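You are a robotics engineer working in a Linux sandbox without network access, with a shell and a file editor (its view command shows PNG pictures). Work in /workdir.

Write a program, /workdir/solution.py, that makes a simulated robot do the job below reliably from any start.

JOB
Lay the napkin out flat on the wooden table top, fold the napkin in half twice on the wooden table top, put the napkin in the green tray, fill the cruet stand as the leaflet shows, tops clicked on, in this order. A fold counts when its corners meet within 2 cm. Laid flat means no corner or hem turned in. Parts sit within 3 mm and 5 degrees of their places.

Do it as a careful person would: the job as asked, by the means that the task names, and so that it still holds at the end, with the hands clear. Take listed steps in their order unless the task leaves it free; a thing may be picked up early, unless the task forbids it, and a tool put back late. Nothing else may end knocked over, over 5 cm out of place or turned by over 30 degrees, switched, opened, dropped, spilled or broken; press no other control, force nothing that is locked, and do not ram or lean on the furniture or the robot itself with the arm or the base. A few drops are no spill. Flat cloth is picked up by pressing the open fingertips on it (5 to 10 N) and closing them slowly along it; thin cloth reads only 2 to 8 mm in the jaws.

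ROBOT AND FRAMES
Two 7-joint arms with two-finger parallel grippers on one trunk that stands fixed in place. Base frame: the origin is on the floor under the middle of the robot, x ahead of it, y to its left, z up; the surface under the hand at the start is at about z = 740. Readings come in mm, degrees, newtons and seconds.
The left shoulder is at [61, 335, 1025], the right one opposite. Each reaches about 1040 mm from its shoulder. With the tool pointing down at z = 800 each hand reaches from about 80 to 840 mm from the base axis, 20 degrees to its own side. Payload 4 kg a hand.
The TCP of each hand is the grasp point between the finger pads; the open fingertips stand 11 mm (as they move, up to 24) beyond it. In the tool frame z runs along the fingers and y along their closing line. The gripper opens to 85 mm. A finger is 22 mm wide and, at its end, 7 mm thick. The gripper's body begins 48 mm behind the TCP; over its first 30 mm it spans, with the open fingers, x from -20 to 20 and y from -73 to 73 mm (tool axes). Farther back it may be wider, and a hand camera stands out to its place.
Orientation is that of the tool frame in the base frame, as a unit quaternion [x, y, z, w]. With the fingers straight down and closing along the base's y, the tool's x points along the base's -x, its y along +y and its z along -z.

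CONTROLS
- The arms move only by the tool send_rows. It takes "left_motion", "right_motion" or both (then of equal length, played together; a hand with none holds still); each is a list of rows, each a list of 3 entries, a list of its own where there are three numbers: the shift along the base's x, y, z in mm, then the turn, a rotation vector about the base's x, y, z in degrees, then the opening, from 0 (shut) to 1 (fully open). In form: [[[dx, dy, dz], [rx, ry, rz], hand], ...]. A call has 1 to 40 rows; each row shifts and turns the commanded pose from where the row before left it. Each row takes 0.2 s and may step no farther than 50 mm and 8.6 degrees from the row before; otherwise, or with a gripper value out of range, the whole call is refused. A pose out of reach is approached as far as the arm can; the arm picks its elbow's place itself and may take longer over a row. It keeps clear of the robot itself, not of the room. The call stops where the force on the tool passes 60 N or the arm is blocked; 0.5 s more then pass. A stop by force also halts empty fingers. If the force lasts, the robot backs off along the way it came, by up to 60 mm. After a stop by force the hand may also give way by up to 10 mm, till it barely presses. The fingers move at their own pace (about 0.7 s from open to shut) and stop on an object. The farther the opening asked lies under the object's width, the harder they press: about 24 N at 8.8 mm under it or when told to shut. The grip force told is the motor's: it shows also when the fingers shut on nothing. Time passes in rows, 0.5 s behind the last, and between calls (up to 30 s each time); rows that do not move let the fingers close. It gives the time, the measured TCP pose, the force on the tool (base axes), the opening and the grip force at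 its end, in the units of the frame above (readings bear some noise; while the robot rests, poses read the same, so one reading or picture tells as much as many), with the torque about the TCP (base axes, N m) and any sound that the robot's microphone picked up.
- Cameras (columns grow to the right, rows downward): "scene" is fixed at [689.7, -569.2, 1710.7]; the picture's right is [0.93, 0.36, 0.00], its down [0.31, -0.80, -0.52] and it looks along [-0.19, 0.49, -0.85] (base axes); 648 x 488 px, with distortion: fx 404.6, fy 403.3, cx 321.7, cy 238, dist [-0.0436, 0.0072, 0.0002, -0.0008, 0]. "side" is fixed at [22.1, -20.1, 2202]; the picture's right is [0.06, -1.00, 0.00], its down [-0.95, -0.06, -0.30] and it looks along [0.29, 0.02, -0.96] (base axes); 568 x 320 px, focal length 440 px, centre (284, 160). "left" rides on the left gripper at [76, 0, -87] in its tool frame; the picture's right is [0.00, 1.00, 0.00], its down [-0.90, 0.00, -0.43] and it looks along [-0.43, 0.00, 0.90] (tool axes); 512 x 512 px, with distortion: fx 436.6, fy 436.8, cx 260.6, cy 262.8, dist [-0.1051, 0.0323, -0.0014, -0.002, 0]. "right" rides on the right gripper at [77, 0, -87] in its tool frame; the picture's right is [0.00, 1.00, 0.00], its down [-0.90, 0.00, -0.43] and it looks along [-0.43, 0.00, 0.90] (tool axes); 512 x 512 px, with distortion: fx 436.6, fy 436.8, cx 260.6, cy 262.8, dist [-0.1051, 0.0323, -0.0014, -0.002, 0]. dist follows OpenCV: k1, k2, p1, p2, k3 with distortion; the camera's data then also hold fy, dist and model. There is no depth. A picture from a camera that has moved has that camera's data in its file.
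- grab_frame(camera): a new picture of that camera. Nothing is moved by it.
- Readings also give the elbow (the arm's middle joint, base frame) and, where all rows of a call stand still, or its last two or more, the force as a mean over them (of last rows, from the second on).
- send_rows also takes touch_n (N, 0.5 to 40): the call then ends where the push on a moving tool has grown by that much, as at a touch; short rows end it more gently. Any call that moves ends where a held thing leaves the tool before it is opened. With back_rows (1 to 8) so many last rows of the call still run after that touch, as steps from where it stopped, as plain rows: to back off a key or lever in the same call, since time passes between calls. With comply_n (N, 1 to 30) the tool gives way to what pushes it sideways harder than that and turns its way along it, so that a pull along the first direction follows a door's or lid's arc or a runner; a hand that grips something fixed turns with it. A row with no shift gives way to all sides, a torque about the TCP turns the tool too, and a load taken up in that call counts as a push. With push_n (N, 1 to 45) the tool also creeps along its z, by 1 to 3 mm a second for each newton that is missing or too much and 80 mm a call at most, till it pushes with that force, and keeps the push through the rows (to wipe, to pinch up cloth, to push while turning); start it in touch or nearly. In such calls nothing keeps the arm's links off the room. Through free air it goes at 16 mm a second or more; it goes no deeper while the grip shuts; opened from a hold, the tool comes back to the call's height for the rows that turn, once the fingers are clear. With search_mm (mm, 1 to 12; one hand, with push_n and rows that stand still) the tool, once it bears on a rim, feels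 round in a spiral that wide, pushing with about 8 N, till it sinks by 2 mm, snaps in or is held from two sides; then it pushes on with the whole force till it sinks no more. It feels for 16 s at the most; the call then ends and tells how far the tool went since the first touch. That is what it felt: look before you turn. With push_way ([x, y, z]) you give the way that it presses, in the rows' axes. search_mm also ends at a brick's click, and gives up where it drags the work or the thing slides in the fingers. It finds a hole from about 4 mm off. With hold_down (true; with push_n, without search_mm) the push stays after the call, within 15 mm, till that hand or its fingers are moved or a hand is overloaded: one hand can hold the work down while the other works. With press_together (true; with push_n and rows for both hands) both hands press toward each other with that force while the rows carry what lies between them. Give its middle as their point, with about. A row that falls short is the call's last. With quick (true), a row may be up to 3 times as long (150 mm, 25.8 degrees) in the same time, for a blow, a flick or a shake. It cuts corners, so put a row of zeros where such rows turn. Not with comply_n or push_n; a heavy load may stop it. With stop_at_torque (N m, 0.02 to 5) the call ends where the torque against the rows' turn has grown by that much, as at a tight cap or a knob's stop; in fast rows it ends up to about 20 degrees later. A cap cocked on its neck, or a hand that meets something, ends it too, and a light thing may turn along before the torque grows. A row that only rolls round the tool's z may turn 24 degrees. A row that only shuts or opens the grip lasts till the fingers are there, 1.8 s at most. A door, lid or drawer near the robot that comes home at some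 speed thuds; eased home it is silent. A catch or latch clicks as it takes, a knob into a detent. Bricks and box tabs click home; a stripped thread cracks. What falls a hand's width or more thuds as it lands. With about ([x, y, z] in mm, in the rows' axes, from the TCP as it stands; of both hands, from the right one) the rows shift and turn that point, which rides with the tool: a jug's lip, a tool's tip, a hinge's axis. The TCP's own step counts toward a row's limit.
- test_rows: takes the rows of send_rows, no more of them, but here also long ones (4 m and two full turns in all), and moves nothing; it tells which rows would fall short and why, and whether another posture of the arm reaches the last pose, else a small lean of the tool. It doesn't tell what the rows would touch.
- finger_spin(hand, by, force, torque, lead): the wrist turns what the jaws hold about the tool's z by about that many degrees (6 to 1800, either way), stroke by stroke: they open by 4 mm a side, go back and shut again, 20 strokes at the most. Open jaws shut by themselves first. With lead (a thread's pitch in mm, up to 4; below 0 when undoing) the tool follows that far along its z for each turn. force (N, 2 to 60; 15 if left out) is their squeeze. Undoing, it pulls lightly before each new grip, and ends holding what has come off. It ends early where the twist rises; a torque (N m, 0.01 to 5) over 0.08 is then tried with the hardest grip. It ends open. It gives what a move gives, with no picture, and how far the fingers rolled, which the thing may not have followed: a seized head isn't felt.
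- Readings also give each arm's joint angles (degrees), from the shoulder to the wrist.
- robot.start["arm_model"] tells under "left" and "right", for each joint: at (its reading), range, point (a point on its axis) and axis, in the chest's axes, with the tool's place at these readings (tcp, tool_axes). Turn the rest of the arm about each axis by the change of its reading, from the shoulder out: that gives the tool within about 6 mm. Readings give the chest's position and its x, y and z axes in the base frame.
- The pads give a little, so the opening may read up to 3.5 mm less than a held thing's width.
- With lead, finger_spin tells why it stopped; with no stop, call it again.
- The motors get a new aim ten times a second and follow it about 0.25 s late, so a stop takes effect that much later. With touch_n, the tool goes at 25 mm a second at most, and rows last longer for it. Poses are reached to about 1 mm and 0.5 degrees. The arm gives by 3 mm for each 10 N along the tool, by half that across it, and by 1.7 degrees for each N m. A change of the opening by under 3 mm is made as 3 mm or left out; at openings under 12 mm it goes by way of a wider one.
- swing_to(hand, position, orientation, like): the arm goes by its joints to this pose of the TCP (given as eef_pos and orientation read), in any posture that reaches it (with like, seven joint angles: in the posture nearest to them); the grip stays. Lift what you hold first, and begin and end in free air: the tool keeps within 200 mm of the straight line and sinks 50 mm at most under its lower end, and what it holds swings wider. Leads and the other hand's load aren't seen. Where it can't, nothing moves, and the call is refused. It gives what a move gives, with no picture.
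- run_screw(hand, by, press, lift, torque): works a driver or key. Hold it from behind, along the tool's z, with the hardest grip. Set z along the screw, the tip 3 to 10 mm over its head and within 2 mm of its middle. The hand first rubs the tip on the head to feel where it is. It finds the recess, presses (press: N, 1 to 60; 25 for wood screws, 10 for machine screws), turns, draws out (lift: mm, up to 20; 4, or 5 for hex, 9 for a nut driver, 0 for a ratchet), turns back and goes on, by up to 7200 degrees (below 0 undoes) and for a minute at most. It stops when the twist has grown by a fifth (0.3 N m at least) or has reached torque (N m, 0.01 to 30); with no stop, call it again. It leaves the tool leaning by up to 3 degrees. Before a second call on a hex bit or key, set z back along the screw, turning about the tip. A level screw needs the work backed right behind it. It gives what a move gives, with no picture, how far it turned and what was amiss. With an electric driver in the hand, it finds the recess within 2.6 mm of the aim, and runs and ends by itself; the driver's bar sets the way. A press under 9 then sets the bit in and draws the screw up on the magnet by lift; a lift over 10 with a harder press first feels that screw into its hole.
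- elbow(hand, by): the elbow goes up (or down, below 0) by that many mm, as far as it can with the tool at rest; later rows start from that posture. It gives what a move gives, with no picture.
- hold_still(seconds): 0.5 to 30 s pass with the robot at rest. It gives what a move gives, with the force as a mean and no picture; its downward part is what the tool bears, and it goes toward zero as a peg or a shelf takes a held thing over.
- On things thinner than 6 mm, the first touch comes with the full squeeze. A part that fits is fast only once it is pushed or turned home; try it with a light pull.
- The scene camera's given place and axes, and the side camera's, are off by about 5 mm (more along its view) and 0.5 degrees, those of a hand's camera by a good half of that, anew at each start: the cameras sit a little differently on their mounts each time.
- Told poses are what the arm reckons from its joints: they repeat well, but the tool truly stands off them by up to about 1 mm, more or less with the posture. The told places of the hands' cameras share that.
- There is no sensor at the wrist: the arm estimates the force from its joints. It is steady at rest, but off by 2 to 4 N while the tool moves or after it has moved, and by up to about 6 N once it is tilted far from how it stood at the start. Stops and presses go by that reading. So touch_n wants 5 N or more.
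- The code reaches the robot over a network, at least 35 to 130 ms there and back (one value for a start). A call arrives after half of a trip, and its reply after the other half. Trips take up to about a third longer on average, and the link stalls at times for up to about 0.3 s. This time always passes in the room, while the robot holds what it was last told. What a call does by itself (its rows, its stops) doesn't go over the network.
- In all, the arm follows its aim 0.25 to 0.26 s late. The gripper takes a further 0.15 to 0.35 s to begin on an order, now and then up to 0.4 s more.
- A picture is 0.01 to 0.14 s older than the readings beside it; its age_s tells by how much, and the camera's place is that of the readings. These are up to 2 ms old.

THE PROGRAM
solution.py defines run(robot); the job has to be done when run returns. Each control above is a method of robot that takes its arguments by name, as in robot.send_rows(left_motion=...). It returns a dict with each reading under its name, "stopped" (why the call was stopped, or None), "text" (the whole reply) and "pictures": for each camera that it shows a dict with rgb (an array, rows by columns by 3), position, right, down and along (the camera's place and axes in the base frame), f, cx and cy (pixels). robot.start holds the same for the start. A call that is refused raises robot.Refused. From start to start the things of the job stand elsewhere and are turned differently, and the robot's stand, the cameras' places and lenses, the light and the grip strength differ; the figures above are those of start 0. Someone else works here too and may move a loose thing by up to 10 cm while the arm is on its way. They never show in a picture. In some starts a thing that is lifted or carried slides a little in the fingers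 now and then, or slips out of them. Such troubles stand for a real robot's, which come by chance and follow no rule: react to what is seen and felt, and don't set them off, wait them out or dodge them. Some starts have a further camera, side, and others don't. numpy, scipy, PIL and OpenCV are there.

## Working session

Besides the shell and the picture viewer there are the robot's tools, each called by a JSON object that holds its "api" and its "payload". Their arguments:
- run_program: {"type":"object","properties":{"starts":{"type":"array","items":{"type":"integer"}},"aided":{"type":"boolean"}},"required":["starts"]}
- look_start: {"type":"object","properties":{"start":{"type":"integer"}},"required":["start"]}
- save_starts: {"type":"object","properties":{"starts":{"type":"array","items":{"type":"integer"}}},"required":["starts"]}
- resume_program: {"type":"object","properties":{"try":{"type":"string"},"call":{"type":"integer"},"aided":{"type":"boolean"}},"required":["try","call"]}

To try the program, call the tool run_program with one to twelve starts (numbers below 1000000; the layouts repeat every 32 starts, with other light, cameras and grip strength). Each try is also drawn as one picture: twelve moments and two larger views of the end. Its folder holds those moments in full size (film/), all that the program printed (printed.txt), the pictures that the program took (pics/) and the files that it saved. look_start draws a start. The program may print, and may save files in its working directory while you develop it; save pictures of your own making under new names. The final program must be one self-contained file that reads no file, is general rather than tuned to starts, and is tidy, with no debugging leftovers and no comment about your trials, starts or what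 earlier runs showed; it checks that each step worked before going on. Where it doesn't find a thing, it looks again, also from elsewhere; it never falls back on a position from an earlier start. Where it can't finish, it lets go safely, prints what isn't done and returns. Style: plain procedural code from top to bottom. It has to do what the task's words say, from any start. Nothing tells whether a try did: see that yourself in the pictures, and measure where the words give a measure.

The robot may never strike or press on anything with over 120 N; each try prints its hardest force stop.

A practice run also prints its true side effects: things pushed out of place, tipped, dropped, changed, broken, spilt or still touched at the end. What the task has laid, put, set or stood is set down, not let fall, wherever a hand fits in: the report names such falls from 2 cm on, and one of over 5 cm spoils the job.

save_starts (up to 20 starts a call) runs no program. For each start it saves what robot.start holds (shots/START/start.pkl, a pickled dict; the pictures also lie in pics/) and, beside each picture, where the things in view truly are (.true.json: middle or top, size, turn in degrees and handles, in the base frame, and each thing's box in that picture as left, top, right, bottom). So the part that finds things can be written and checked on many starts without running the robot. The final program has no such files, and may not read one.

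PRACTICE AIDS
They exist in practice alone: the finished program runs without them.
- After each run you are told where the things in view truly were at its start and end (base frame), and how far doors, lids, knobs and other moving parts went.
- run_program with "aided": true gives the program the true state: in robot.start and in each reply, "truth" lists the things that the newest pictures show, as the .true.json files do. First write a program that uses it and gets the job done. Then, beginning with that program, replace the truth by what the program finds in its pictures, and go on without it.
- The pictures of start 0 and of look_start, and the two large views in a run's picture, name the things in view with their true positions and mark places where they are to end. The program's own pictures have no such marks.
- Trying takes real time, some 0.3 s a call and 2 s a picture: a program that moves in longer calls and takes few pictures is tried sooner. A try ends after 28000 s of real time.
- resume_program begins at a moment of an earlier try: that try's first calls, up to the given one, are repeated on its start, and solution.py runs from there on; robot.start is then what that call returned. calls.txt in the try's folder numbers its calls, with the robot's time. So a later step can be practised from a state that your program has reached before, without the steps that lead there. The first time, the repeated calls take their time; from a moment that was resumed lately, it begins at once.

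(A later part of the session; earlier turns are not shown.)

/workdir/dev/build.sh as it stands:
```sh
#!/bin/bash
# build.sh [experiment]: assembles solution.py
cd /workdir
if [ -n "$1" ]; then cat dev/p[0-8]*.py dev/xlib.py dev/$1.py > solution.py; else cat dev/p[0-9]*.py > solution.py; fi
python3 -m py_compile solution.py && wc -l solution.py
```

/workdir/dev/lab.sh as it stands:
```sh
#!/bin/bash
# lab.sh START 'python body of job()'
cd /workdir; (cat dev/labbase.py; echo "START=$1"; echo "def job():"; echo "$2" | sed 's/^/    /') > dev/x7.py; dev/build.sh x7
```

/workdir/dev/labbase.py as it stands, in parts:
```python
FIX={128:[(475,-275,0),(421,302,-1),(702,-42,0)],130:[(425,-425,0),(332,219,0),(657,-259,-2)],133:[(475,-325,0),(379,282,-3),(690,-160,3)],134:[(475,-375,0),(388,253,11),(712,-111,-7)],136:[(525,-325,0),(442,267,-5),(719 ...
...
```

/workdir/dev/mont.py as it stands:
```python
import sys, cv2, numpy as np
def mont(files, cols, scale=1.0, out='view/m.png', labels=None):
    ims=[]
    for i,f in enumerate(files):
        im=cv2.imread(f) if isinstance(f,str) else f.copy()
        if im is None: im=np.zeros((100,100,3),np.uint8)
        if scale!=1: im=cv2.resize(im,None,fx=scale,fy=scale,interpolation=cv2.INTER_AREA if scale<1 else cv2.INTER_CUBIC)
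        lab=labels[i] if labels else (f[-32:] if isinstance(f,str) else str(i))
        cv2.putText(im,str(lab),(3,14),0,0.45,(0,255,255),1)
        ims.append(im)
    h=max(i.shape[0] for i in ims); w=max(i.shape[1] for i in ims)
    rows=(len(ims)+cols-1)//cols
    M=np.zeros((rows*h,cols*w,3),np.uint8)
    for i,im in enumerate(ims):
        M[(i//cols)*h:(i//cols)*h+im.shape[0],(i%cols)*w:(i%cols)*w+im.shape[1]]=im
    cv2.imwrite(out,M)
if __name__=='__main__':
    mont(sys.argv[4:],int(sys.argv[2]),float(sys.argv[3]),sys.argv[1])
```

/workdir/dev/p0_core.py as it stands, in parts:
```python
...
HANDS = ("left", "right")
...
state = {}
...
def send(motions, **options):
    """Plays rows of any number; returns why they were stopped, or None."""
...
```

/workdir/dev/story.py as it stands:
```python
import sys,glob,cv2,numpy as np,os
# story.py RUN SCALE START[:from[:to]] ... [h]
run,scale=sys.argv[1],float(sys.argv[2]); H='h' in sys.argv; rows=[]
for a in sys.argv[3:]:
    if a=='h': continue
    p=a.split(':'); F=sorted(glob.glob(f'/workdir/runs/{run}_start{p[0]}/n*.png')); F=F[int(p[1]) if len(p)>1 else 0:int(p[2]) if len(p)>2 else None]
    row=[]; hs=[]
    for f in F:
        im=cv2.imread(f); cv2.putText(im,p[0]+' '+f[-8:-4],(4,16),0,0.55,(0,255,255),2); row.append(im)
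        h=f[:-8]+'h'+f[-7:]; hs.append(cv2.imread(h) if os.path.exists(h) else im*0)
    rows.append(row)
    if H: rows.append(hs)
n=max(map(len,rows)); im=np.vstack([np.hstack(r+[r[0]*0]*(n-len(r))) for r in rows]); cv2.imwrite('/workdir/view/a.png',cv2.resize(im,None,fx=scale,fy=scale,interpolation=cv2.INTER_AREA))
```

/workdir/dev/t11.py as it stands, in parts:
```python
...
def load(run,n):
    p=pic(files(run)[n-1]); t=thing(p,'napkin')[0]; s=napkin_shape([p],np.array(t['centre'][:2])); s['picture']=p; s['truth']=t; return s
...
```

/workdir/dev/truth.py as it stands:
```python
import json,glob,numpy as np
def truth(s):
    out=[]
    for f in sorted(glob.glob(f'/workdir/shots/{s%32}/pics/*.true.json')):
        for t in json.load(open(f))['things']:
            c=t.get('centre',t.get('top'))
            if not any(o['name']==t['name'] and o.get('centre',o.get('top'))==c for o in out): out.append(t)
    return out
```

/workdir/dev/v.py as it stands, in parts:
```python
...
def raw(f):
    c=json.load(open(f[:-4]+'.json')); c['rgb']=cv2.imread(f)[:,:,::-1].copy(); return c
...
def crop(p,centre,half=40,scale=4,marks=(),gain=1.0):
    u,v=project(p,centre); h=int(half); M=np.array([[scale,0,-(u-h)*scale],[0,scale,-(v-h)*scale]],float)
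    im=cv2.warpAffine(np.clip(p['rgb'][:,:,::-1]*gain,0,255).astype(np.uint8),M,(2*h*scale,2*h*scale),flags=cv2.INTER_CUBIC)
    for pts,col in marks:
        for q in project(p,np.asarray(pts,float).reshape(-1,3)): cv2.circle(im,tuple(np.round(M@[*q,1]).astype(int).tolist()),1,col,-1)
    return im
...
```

View /workdir/view/a.png

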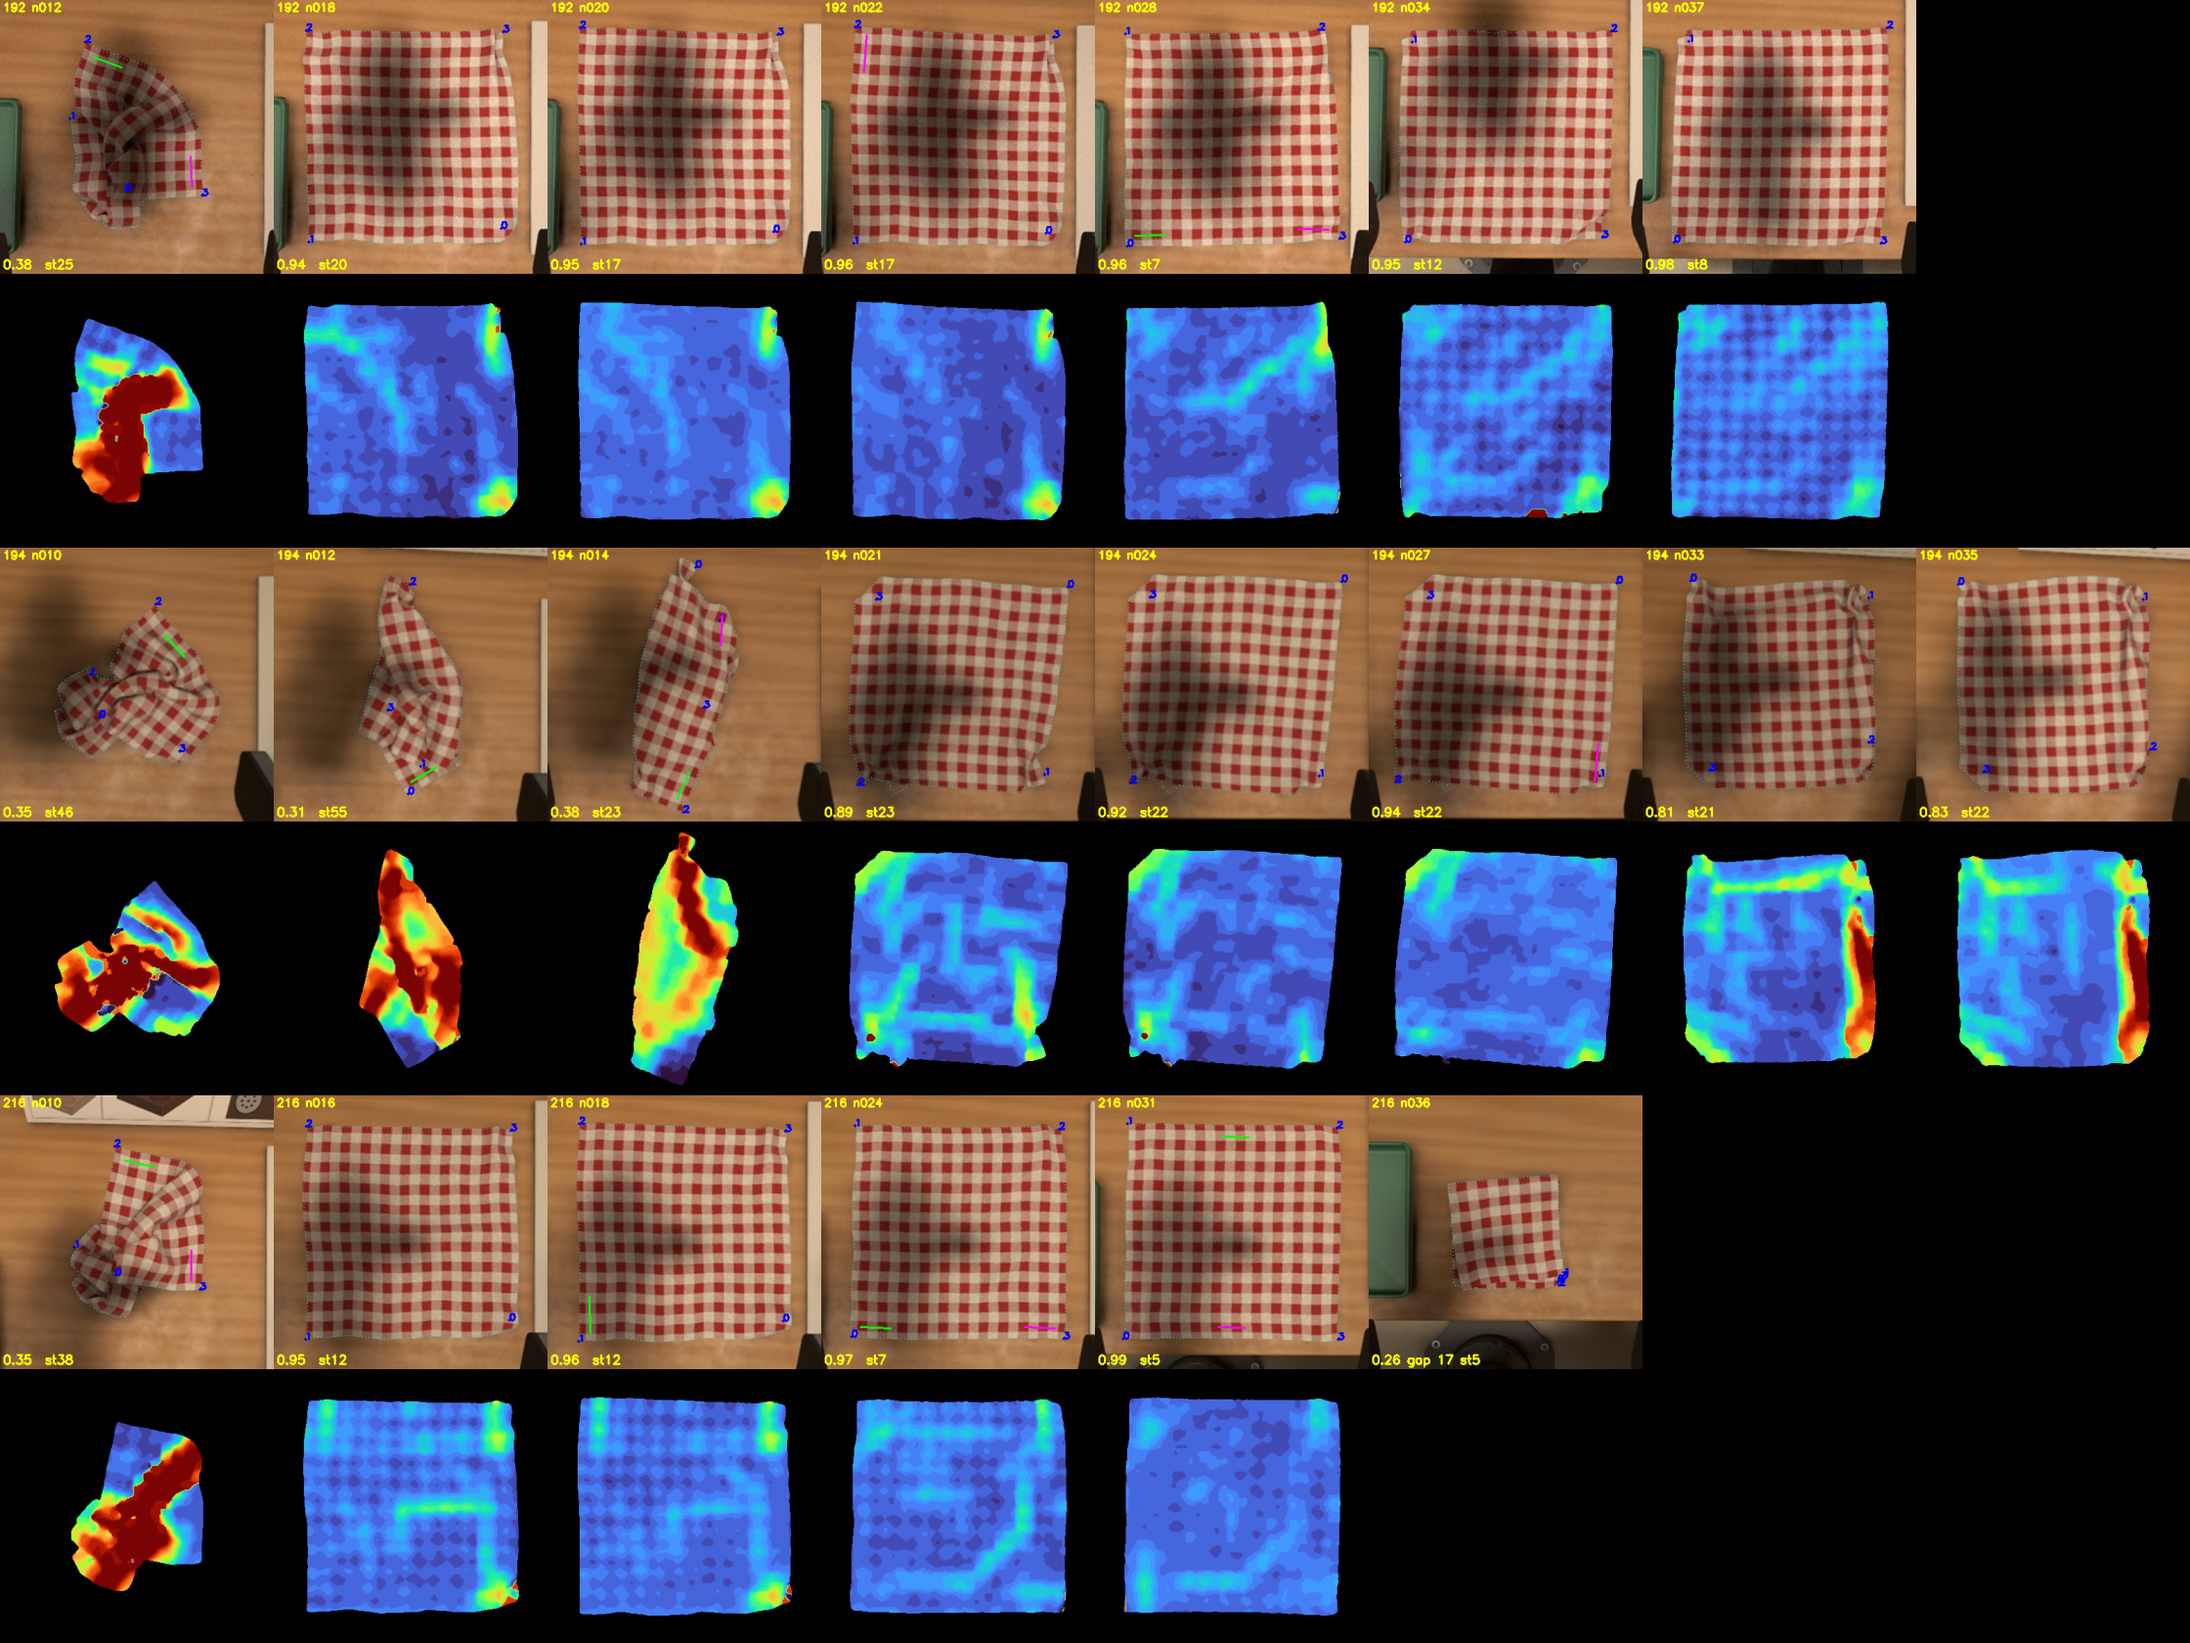

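```bash
cd /workdir; ls runs/063_start194/ runs/063_start194/film | tr '\n' ' '; grep -v "^    " runs/063_start194/log.txt | sed -n 12,80p | cut -c1-200
```

```text
runs/063_start194/: calls.txt film film.png h010.png h012.png h014.png h021.png h024.png h027.png h033.png h035.png joints.txt log.txt n007.png n010.png n012.png n014.png n021.png n024.png n027.png n033.png n035.png pics printed.txt solution.py x001_first_look.json x001_first_look.png x002_first_look.json x002_first_look.png x003_survey.json x003_survey.png x004_survey.json x004_survey.png x005_locate-oil-cruet.json x005_locate-oil-cruet.png x006_locate-cheese-shaker.json x006_locate-cheese-shaker.png x007_see_napkin.json x007_see_napkin.png x008_locate_stand--18.json x008_locate_stand--18.png x009_locate_stand--18.json x009_locate_stand--18.png x010_see_napkin.json x010_see_napkin.png x011_.json x011_.png x012_see_napkin.json x012_see_napkin.png x013_.json x013_.png x014_see_napkin.json x014_see_napkin.png x015_.json x015_.png x016_pre-left.json x016_pre-left.png x017_pre-right.json x017_pre-right.png x018_combed-left.json x018_combed-left.png x019_combed-right.json x019_combed-right.png x020_see_napkin.json x020_see_napkin.png x021_see_napkin.json x021_see_napkin.png x022_.json x022_.png x023_see_napkin.json x023_see_napkin.png x024_see_napkin.json x024_see_napkin.png x025_.json x025_.png x026_see_napkin.json x026_see_napkin.png x027_see_napkin.json x027_see_napkin.png x028_.json x028_.png x029_pre-left.json x029_pre-left.png x030_pre-right.json x030_pre-right.png x031_combed-left.json x031_combed-left.png x032_combed-right.json x032_combed-right.png x033_see_napkin.json x033_see_napkin.png x034_.json x034_.png x035_see_napkin.json x035_see_napkin.png x036_.json x036_.png  runs/063_start194/film: 00_0s.png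 01_19s.png 02_39s.png 03_67s.png 04_86s.png 05_111s.png 06_136s.png 07_165s.png 08_200s.png 09_249s.png 10_295s.png 11_339s.png uncover_stand  c42 t51
  SEE n007.png 0.35  st55 sides [200. 228. 159. 190.] z [ 1. 48.  1.  1.] top 788.0 mid [ 405. -141.]
park_stand  c50 t67
  stand x008 [ 308. -382.  748.] s0.50 err [ 0.3 -0.9  0. ] -1.0
  stand x009 [ 304. -719.  740.] s0.51 err [-0.5 -1.4  0. ] -0.7
DONE clear_work_area t86 real 164
  SEE n010.png 0.35  st46 sides [205. 233. 143. 186.] z [ 1. 48.  1.  1.] top 788.0 mid [ 406. -139.]
  corners 0.38/0.96(11):2@4 hems 5
  holds None
fetch_napkin {} c75 t94
  corners 0.38/0.96(11):2@4 hems 5
  pinch 44 l yaw -48 lean 0 o2.1
  laid [ 235. -101.] [ 605. -101.] span 0 l o2.1 err 1
  SEE n012.png 0.31  st55 sides [141. 193. 335. 146.] z [1. 3. 4. 2.] top 782.0 mid [ 443. -129.]
  corners 0.36/1.05(00):0@4 hems 2
  holds None
fetch_napkin {} c92 t130
  corners 0.36/1.05(00):0@4 hems 2
  pinch 44 l yaw -150 lean 0 o2.9
  laid [ 235. -101.] [ 605. -101.] span 0 l o2.9 err 1
  SEE n014.png 0.38  st23 sides [274. 173. 340. 100.] z [8. 1. 1. 1.] top 775.0 mid [ 433. -102.]
  corners 0.99/0.81(11):2@2 -0.77/0.40(00):1@30 0.71/-0.24(11):2@87 hems 6
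  holds CC span 234 way -1 angle 166 final False worth [0.99, 0.4]
spread {} c109 t169
  pinch 44 l yaw 66 lean 0 o2.9 r yaw 87 lean 0 o2.5
  laid [ 635. -101.] [ 257. -101.] span 210 l o2.5 err 1 r o2.1 err 1
  TIP pre x017 l2 out 2 x -18 z24 o2.5 | r1 out 8 x -20 z15 o2.1 |
  TIP combed x019 l2 out 11 x -19 z1 o2.5 | r1 out 22 x -15 z7 o2.1 |
  SEE n021.png 0.89  st23 sides [302. 314. 300. 283.] z [ 1.  1. 10.  1.] top 760.0 mid [ 375. -102.]
smooth {}  c137 t216
  SEE n024.png 0.92  st22 sides [316. 312. 301. 293.] z [ 1.  1. 10.  1.] top 757.0 mid [ 373. -104.]
smooth {}  c154 t239
  SEE n027.png 0.94  st22 sides [310. 308. 299. 313.] z [1. 1. 4. 1.] top 754.0 mid [ 373. -103.]
smooth {}  c171 t259
  corners 0.90/0.39(00):1@20 0.96/1.05(00):0@1 0.34/0.38(10):3@31 hems 55
  holds CC span 225 way 1 angle -4 final False worth [1.05, 0.9]
spread {} c171 t259
  pinch 44 l yaw -89 lean 2 o2.1 r yaw -96 lean 12 o0.0
  pinch 54 r yaw -96 lean 12 o10.8
  laid [ 235. -101.] [ 593. -101.] span 206 l o2.1 err 2 r o2.9 err 1
  TIP pre x030 l0 out 9 x 16 z24 o2.1 | r1 out 0 x -2 z15 o2.9 |
  TIP combed x032 l0 out 12 x 16 z5 o2.1 | r1 out 15 x -6 z1 o2.9 |
  SEE n033.png 0.81  st21 sides [302. 276. 291. 275.] z [ 1.  1. 10.  1.] top 766.0 mid [471. -99.]
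smooth {}  c201 t314
  SEE n035.png 0.83  st22 sides [318. 278. 300. 274.] z [1. 1. 5. 1.] top 767.0 mid [ 474. -100.]
smooth {}  c216 t339
UNFINISHED do_napkin time cap
```

```bash
cd /workdir; python3 dev/story.py 063 0.6 196:1 199:1 204:4 h
```

```text
(no output)
```

View /workdir/view/a.png

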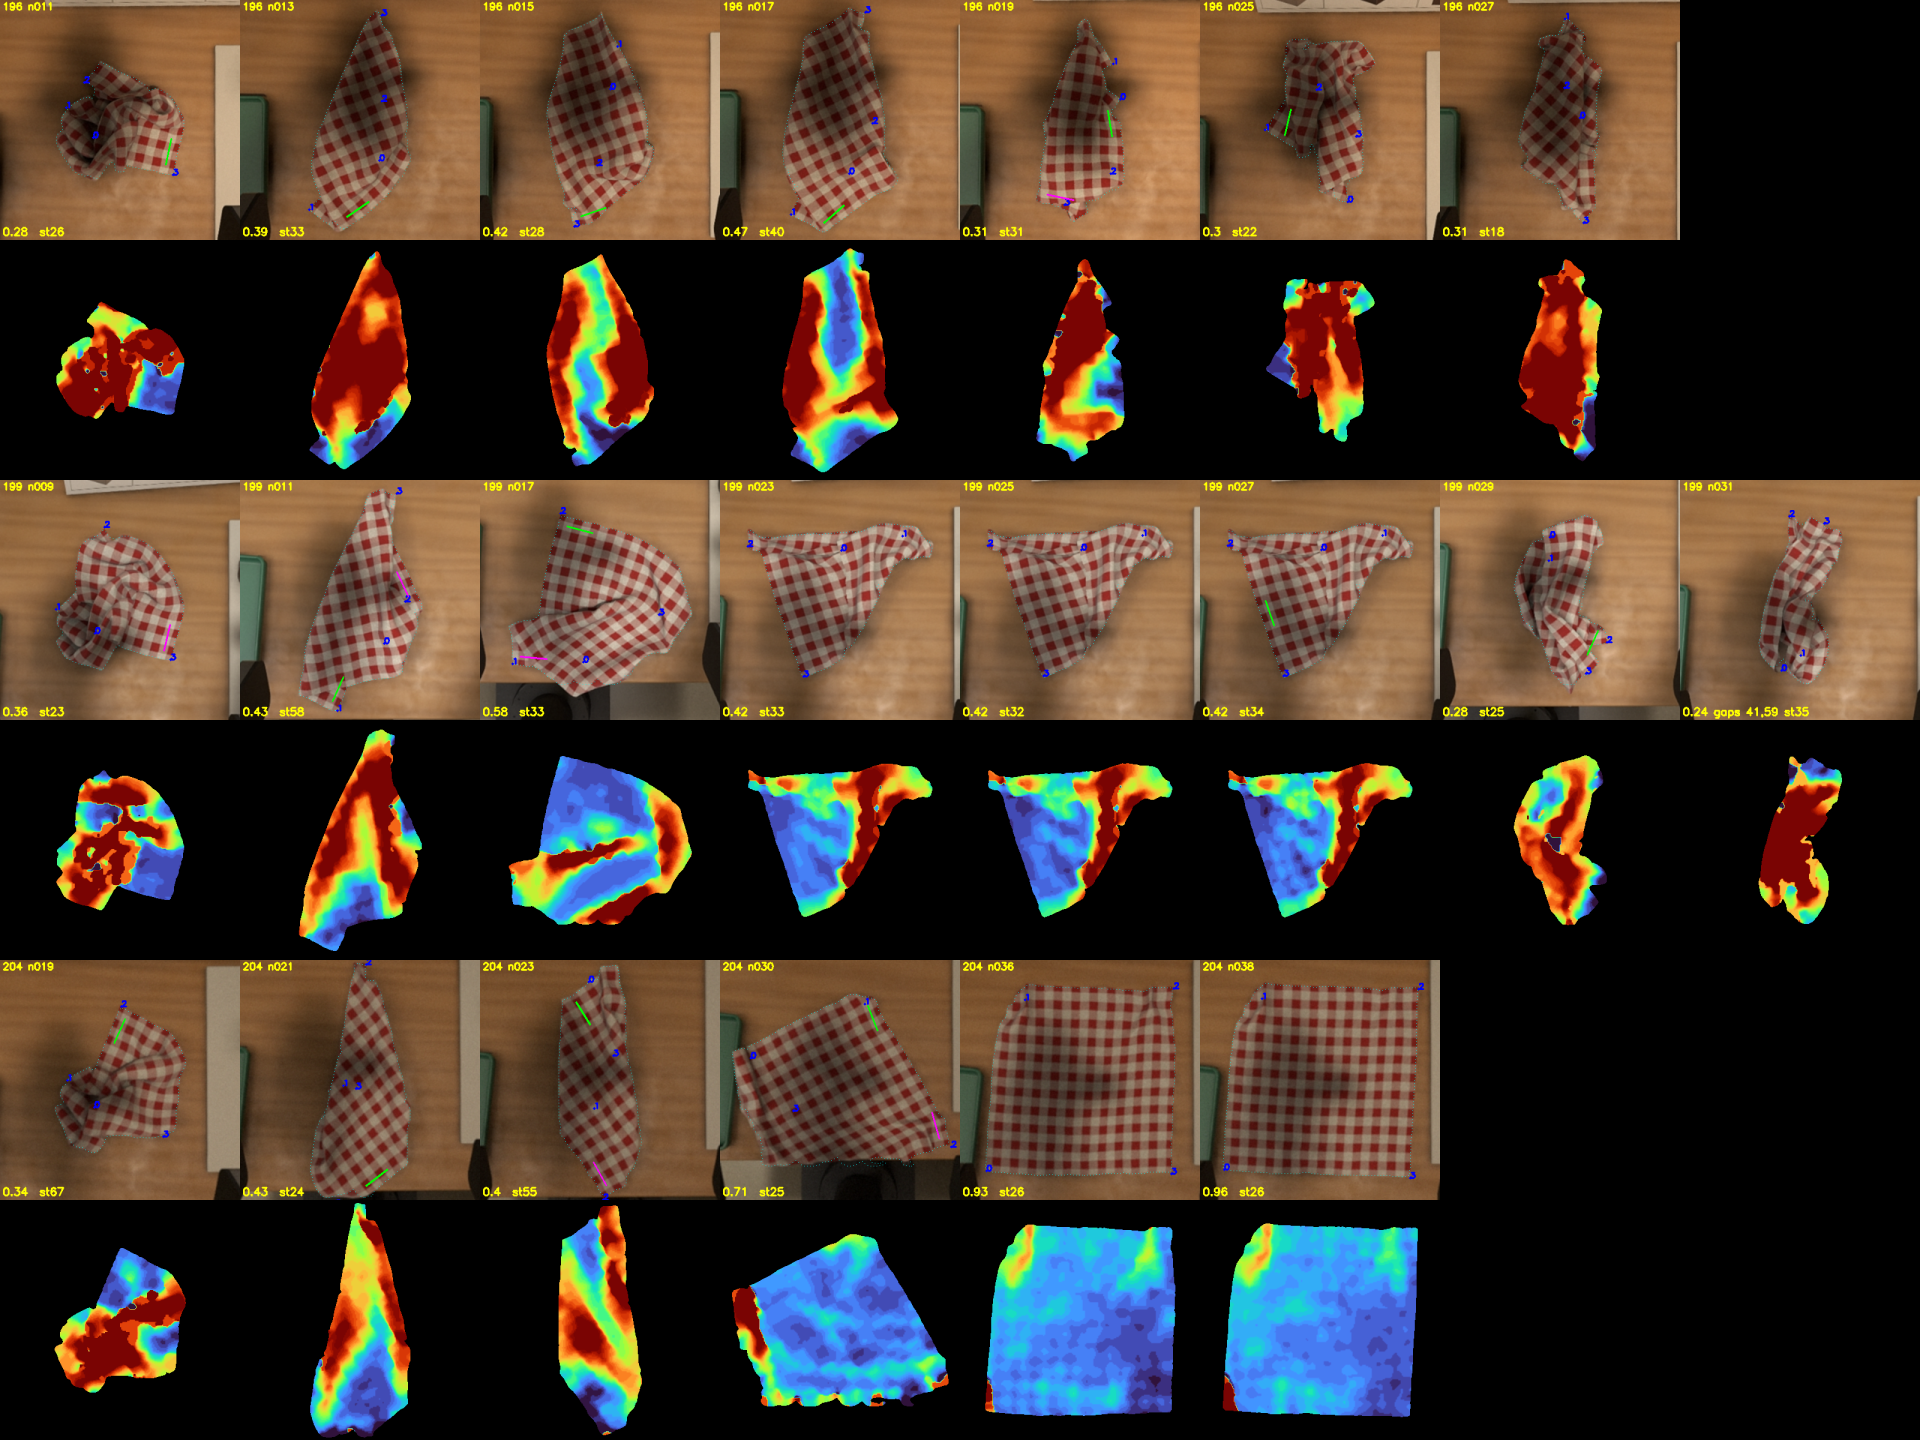

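```bash
cd /workdir; sed -n 109,135p runs/063_start194/joints.txt | cut -c1-150; sed -n 120,124p runs/063_start194/calls.txt | cut -c1-200; python3 - <<'EOF'
import json
d=json.load(open('/workdir/runs/063_start194/x021_see_napkin.json'))
print([t for t in d['truth'] if t['name']=='napkin'])
EOF
ls runs/063_start194/pics | head -5; grep -c . runs/063_start194/calls.txt; python3 -c "
import pickle;print(list(pickle.load(open('/workdir/shots/2/start.pkl','rb'))['pictures']))"
```

```text
180 send_rows 280.8 l [ 482. -250.  770.] [51. 74. -9. 28.  8. 77. 34.] r [ 258. -233.  763.] [  56.   34.   24.  142.  -15.   15. -115.]
181 send_rows 284.0 l [ 477. -251.  769.] [52. 74. -9. 28.  7. 77. 34.] r [ 262. -230.  767.] [  56.   33.   24.  142.  -15.   15. -115.]
182 send_rows 285.0 l [ 477. -252.  770.] [52. 74. -9. 28.  7. 77. 34.] r [ 262. -231.  776.] [  58.   32.   27.  141.  -14.   18. -116.]
183 send_rows 290.9 l [ 468.    4. 1099.] [ 21.  35. -39.  55.  21.  97. -52.] r [ 460. -204. 1099.] [ 39.  15.  29.  80.  -7.  86. -10.]
184 send_rows 292.2 l [ 468.    5. 1100.] [ 20.  34. -39.  56.  21.  96. -52.] r [ 460. -205. 1099.] [ 39.  15.  29.  81.  -7.  86. -10.]
185 send_rows 295.2 l [ 238.    3. 1078.] [ 23.  15. -46.  88.   7.  83. -70.] r [ 248. -205. 1081.] [ 40.  10.  24.  98. -12. 104. -14.]
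186 send_rows 300.9 l [594.   3. 800.] [ 18.  60. -31.  61.  30.  66. -49.] r [ 593. -204.  800.] [ 26.  48.  22.  84. -20.  52.   2.]
189 send_rows 304.0 l [605.   2. 771.] [ 19.  64. -30.  59.  30.  64. -47.] r [ 605. -204.  772.] [ 24.  52.  20.  82. -21.  50.   3.]
192 send_rows 305.6 l [605.   3. 771.] [ 19.  63. -30.  59.  30.  64. -47.] r [ 605. -205.  771.] [ 24.  52.  20.  82. -21.  50.   3.]
193 send_rows 307.0 l [605.   2. 862.] [ 18.  58. -33.  55.  29.  74. -46.] r [ 605. -204.  861.] [ 25.  44.  22.  78. -18.  61.   0.]
195 send_rows 309.2 l [605.   2. 862.] [ 19.  58. -33.  55.  29.  74. -46.] r [ 480. -431. 1050.] [ 7. 18. 29. 86. -9. 78. 23.]
197 send_rows 311.7 l [ 387. -100. 1149.] [ 47.  25. -31.  65.  37.  87. -75.] r [ 480. -431. 1050.] [ 8. 18. 29. 86. -9. 78. 22.]
200 send_rows 314.1 l [ 484.   -2. 1130.] [ 12.  22. -37.  70.  12.  74. -50.] r [ 480. -431. 1050.] [ 8. 18. 29. 86. -9. 78. 22.]
203 send_rows 321.1 l [ 361. -188.  797.] [ 36.  67. -59.  69.  56.  73.  86.] r [ 592. -184.  798.] [ 27.  49.  21.  83. -20.  52.   0.]
204 send_rows 322.8 l [ 339. -189.  754.] [ 37.  70. -58.  73.  59.  68.  82.] r [ 614. -186.  754.] [ 25.  55.  19.  79. -20.  50.   1.]
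205 send_rows 324.2 l [ 340. -190.  752.] [ 37.  70. -58.  72.  59.  68.  82.] r [ 614. -185.  752.] [ 25.  55.  19.  79. -21.  50.   2.]
206 send_rows 325.7 l [ 332. -189.  752.] [ 37.  70. -58.  73.  59.  68.  81.] r [ 622. -185.  752.] [ 24.  56.  19.  77. -20.  51.   2.]
207 send_rows 326.7 l [ 330. -189.  795.] [ 37.  66. -59.  73.  56.  71.  82.] r [ 623. -185.  796.] [ 25.  52.  20.  75. -19.  56.   0.]
209 send_rows 329.3 l [ 330. -189.  794.] [ 37.  66. -59.  73.  56.  71.  82.] r [ 479. -430. 1050.] [ 7. 18. 28. 86. -9. 78. 22.]
210 elbow 331.5 l [ 330. -189.  794.] [ 53.  53. -19.  73.  18.  56. 104.] r [ 480. -430. 1049.] [ 7. 18. 28. 86. -9. 78. 22.]
212 send_rows 336.9 l [ 388.  -99. 1149.] [ 86.  23.  33.  67.   8.  79. -56.] r [ 480. -430. 1049.] [ 7. 18. 28. 86. -9. 78. 22.]
215 send_rows 339.3 l [ 485.   -2. 1131.] [ 55.  19.  30.  72. -17.  75. -28.] r [ 480. -430. 1049.] [ 7. 18. 28. 86. -9. 78. 22.]
120 200.5 s grab_frame
121 200.6 s grab_frame
122 203.8 s send_rows
123 203.8 s grab_frame
124 203.9 s grab_frame
[{'name': 'napkin', 'centre': [373.0, -103.0, 743.0], 'corners': [[235.0, -235.0, 752.0], [517.0, -269.0, 741.0], [528.0, 7.0, 747.0], [228.0, 37.0, 750.0]], 'top_z': 760.0, 'own_corners': [[517.0, -269.0, 741.0], [243.0, -235.0, 741.0], [228.0, 37.0, 750.0], [499.0, 11.0, 741.0]], 'lies_open': 0.89}]
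000_left.json
000_left.png
000_right.json
000_right.png
000_scene.json
216
['scene', 'right', 'left', 'side']
```

```bash
cd /workdir; awk '$1>=109 && $1<=130' runs/063_start194/joints.txt | cut -c1-150; grep "c1[12][0-9] " runs/063_start194/log.txt | cut -c1-190
```

```text
111 send_rows 174.7 l [ 305. -107.  814.] [  69.   41.   14.   94.  -13.   47. -116.] r [ 532. -163.  814.] [  4.  44. -26.  93.  24.  48.  48.]
112 send_rows 177.0 l [ 304. -107.  770.] [  69.   46.   13.   95.  -14.   41. -115.] r [ 532. -164.  770.] [  5.  48. -24.  94.  26.  44.  47.]
113 send_rows 179.0 l [ 305. -108.  763.] [  68.   46.   12.   95.  -14.   40. -114.] r [ 532. -163.  764.] [  5.  49. -23.  94.  26.  43.  46.]
114 send_rows 186.1 l [ 311. -111.  766.] [  68.   46.   13.   95.  -14.   39. -114.] r [ 528. -162.  766.] [  5.  49. -24.  94.  26.  43.  47.]
115 send_rows 187.1 l [ 310. -108.  772.] [  68.   45.   13.   95.  -14.   40. -114.] r [ 527. -161.  775.] [  5.  48. -24.  94.  25.  44.  47.]
116 send_rows 190.6 l [ 459.    2. 1098.] [ 42.  29.   5.  58.  -2.  94. -38.] r [ 469. -206. 1101.] [  8.  16. -12.  77.   4.  87. -20.]
117 send_rows 192.0 l [ 458.    6. 1099.] [ 42.  28.   5.  59.  -2.  93. -37.] r [ 468. -207. 1101.] [  8.  16. -12.  78.   4.  87. -20.]
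118 send_rows 194.3 l [ 634.    7. 1077.] [ 31.  48.   6.  28.  -4.  97. -28.] r [ 636. -206. 1077.] [  9.  42.  -9.  40.   6.  99. -15.]
119 send_rows 200.5 l [256.   4. 801.] [ 60.  32.   2. 118.  -1.  30. -58.] r [ 257. -206.  801.] [ 22.  23. -10. 143.   9.  16. -41.]
122 send_rows 203.8 l [245.   4. 774.] [ 62.  35.   2. 120.  -2.  25. -58.] r [ 248. -205.  772.] [ 21.  30. -11. 142.  10.  14. -40.]
125 send_rows 205.4 l [245.   5. 771.] [ 61.  36.   1. 120.  -2.  25. -58.] r [ 247. -206.  772.] [ 21.  30. -11. 142.  10.  14. -40.]
126 send_rows 207.6 l [245.   4. 860.] [ 62.  24.   2. 116.  -2.  41. -58.] r [ 248. -206.  862.] [ 11.  13. -22. 136.   3.  37. -34.]
128 send_rows 210.1 l [245.   4. 860.] [ 62.  24.   2. 116.  -2.  41. -58.] r [ 479. -430. 1050.] [-18.  18.  -7.  85.   2.  78.  12.]
130 send_rows 213.1 l [ 387. -100. 1150.] [ 71.  22.   9.  66.  20.  81. -64.] r [ 479. -430. 1051.] [-18.  18.  -7.  85.   2.  78.  12.]
    c112 t177 l[ 303.8 -106.9  769.9] F[-1.  0. -0.] o44.1 r[ 531.8 -163.7  770.2] F[-1.  1.  3.] o44.1 {'touch_n': 12}   
    c113 t179 l[ 305.1 -107.7  763.3] F[-1.  0.  7.] o44.1 r[ 532.4 -163.1  763.7] F[-0.  1.  6.] o44.5 {'push_n': 8}   
    c114 t186 l[ 310.6 -110.7  765.6] F[ 3. -3.  8.] o2.9 r[ 528.  -162.   766.2] F[-6.  2.  7.] o2.5 {'push_n': 7}   
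    c117 t192 l[ 457.7    6.3 1099. ] F[-0. -2. -1.] o2.5 r[ 468.3 -207.2 1101.1] F[-0.  4.  2.] o2.1 {'touch_n': 6}  the force on the tool changed by as much as w  
```

```bash
cd /workdir; python3 - <<'EOF'
s=open('/workdir/dev/labbase.py').read()
s=s.replace("PLY={","FIX[194]=FIX[130]; FIX[192]=FIX[128]; FIX[216]=FIX[152]; FIX[197]=FIX[133]; FIX[204]=FIX[140]; FIX[206]=FIX[142]\nPLY={",1)
s+='''
def quick(steps,hands=HANDS):
    return send({f"{h}_motion":[[list(map(float,d)),[0.,0.,0.],state['grip'][h]/85] for d in steps] for h in hands},quick=True)
'''
open('/workdir/dev/labbase.py','w').write(s)
EOF
dev/lab.sh 194 '
X["all"]=1
peek("hang",("left","right","scene"))
quick([(60,0,0),(-120,0,0),(120,0,0),(-120,0,0),(120,0,0),(-60,0,0)]); state["reply"]=state["robot"].hold_still(seconds=1.5); peek("shake",("left","right","scene"))
shift(HANDS,UP*60)
quick([(75,0,0),(-150,0,0),(-0,0,0),(150,0,0),(0,0,0),(-150,0,0),(0,0,0),(150,0,0),(-75,0,0)]); state["reply"]=state["robot"].hold_still(seconds=1.5); peek("shake2",("left","right","scene"))
quick([(0,0,-100),(0,0,140),(0,0,-140),(0,0,140),(0,0,-140),(0,0,100)]); state["reply"]=state["robot"].hold_still(seconds=1.5); peek("jerk",("left","right","scene"))
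'
```

```text
2237 solution.py
```

{"api": "resume_program", "payload": {"try": "063_start194", "call": 117, "aided": true}}

```text
start 194: the program ran to its end; ended at 216 s after 20 calls; force stops 0; side effects: napkin is still touched; picture: runs/064_start194/film.png
truly, at the start (base frame, mm): napkin middle [413.0, -123.0, 754.0], its own corners [[389.0, -79.0, 741.0], [451.0, -65.0, 788.0], [554.0, -161.0, 741.0], [339.0, -196.0, 741.0]], 35% lying open; wooden table top top [585.0, -285.0, 740.0], turned -90.0 degrees; napkin tray top [331.0, 219.0, 745.0], turned -90.0 degrees; cruet stand middle [308.0, -381.0, 761.0], turned 28.0 degrees; oil cruet middle [475.0, -260.0, 794.0], turned 125.0 degrees; vinegar cruet middle [566.0, -471.0, 802.0], turned -141.0 degrees; cheese shaker middle [482.0, -365.0, 784.0], turned 81.0 degrees; chili shaker middle [475.0, -497.0, 784.0], turned 147.0 degrees; pourer middle [262.0, -571.0, 753.0], turned -100.0 degrees; pourer middle [379.0, -608.0, 753.0], turned 142.0 degrees; shaker top middle [454.0, -619.0, 748.0], turned 133.0 degrees; shaker top middle [585.0, -613.0, 748.0], turned -24.0 degrees; white serving board middle [425.0, -425.0, 744.0], turned -90.0 degrees; green tray middle [331.0, 219.0, 751.0], turned -90.0 degrees; cruet leaflet middle [756.0, -263.0, 873.0], turned -93.0 degrees
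truly, at the end (base frame, mm): napkin middle [482.0, -105.0, 1026.0], its own corners [[500.0, -261.0, 889.0], [451.0, -215.0, 1115.0], [440.0, 5.0, 1122.0], [472.0, 12.0, 893.0]], 14% lying open; wooden table top top [585.0, -285.0, 740.0], turned -90.0 degrees; napkin tray top [331.0, 219.0, 745.0], turned -90.0 degrees; cruet stand middle [305.0, -718.0, 753.0], turned 27.0 degrees; oil cruet middle [562.0, -390.0, 802.0], turned 124.0 degrees; vinegar cruet middle [566.0, -471.0, 802.0], turned -141.0 degrees; cheese shaker middle [473.0, -390.0, 784.0], turned 80.0 degrees; chili shaker middle [475.0, -497.0, 784.0], turned 147.0 degrees; pourer middle [262.0, -571.0, 753.0], turned -100.0 degrees; pourer middle [379.0, -608.0, 753.0], turned 142.0 degrees; shaker top middle [454.0, -619.0, 748.0], turned 133.0 degrees; shaker top middle [585.0, -613.0, 748.0], turned -24.0 degrees; cruet leaflet middle [756.0, -263.0, 873.0], turned -93.0 degrees
  PEEK hang x003 [[508, -259, 93], [450, -215, 314], [440, 9, 321], [472, 3, 95]] top 1090.0 [2.5, 2.1]
  PEEK shake x006 [[490, -260, 88], [450, -215, 314], [440, 8, 322], [458, 12, 94]] top 1090.0 [2.5, 2.1]
  PEEK shake2 x009 [[499, -261, 149], [451, -216, 375], [440, 6, 382], [474, 12, 152]] top 1151.0 [2.5, 2.1]
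  PEEK jerk x012 [[500, -261, 149], [451, -215, 375], [440, 5, 382], [472, 12, 153]] top 1151.0 [2.5, 2.1]
DONE job t216 real 104
```

```bash
cd /workdir; python3 - <<'EOF'
import cv2,json,numpy as np,glob
exec(open('/workdir/dev/v.py').read())
ims=[]
for n in (1,2,3,10,11,12):
    f=glob.glob(f'/workdir/runs/064_start194/x{n:03d}*.png')[0]; p=raw(f); p={k:np.array(v) if isinstance(v,list) and k!='truth' else v for k,v in p.items()}
    t=[t for t in p['truth'] if t['name']=='napkin']
    C=np.array(t[0]['own_corners']) if t else C
    ims.append(crop(p,(C[0]+C[3])/2+[0,0,40*('scene' in f)],80 if 'scene' in f else 240,6 if 'scene' in f else 2,[(C,(255,0,0))],1.6))
cv2.imwrite('/workdir/view/a.png',cv2.resize(np.vstack([np.hstack(ims[:3]),np.hstack(ims[3:])]),None,fx=.65,fy=.65,interpolation=cv2.INTER_AREA))
EOF
```

```text
Traceback (most recent call last):
  File "<stdin>", line 2, in <module>
  File "<string>", line 21, in <module>
ModuleNotFoundError: No module named 'mont'
```

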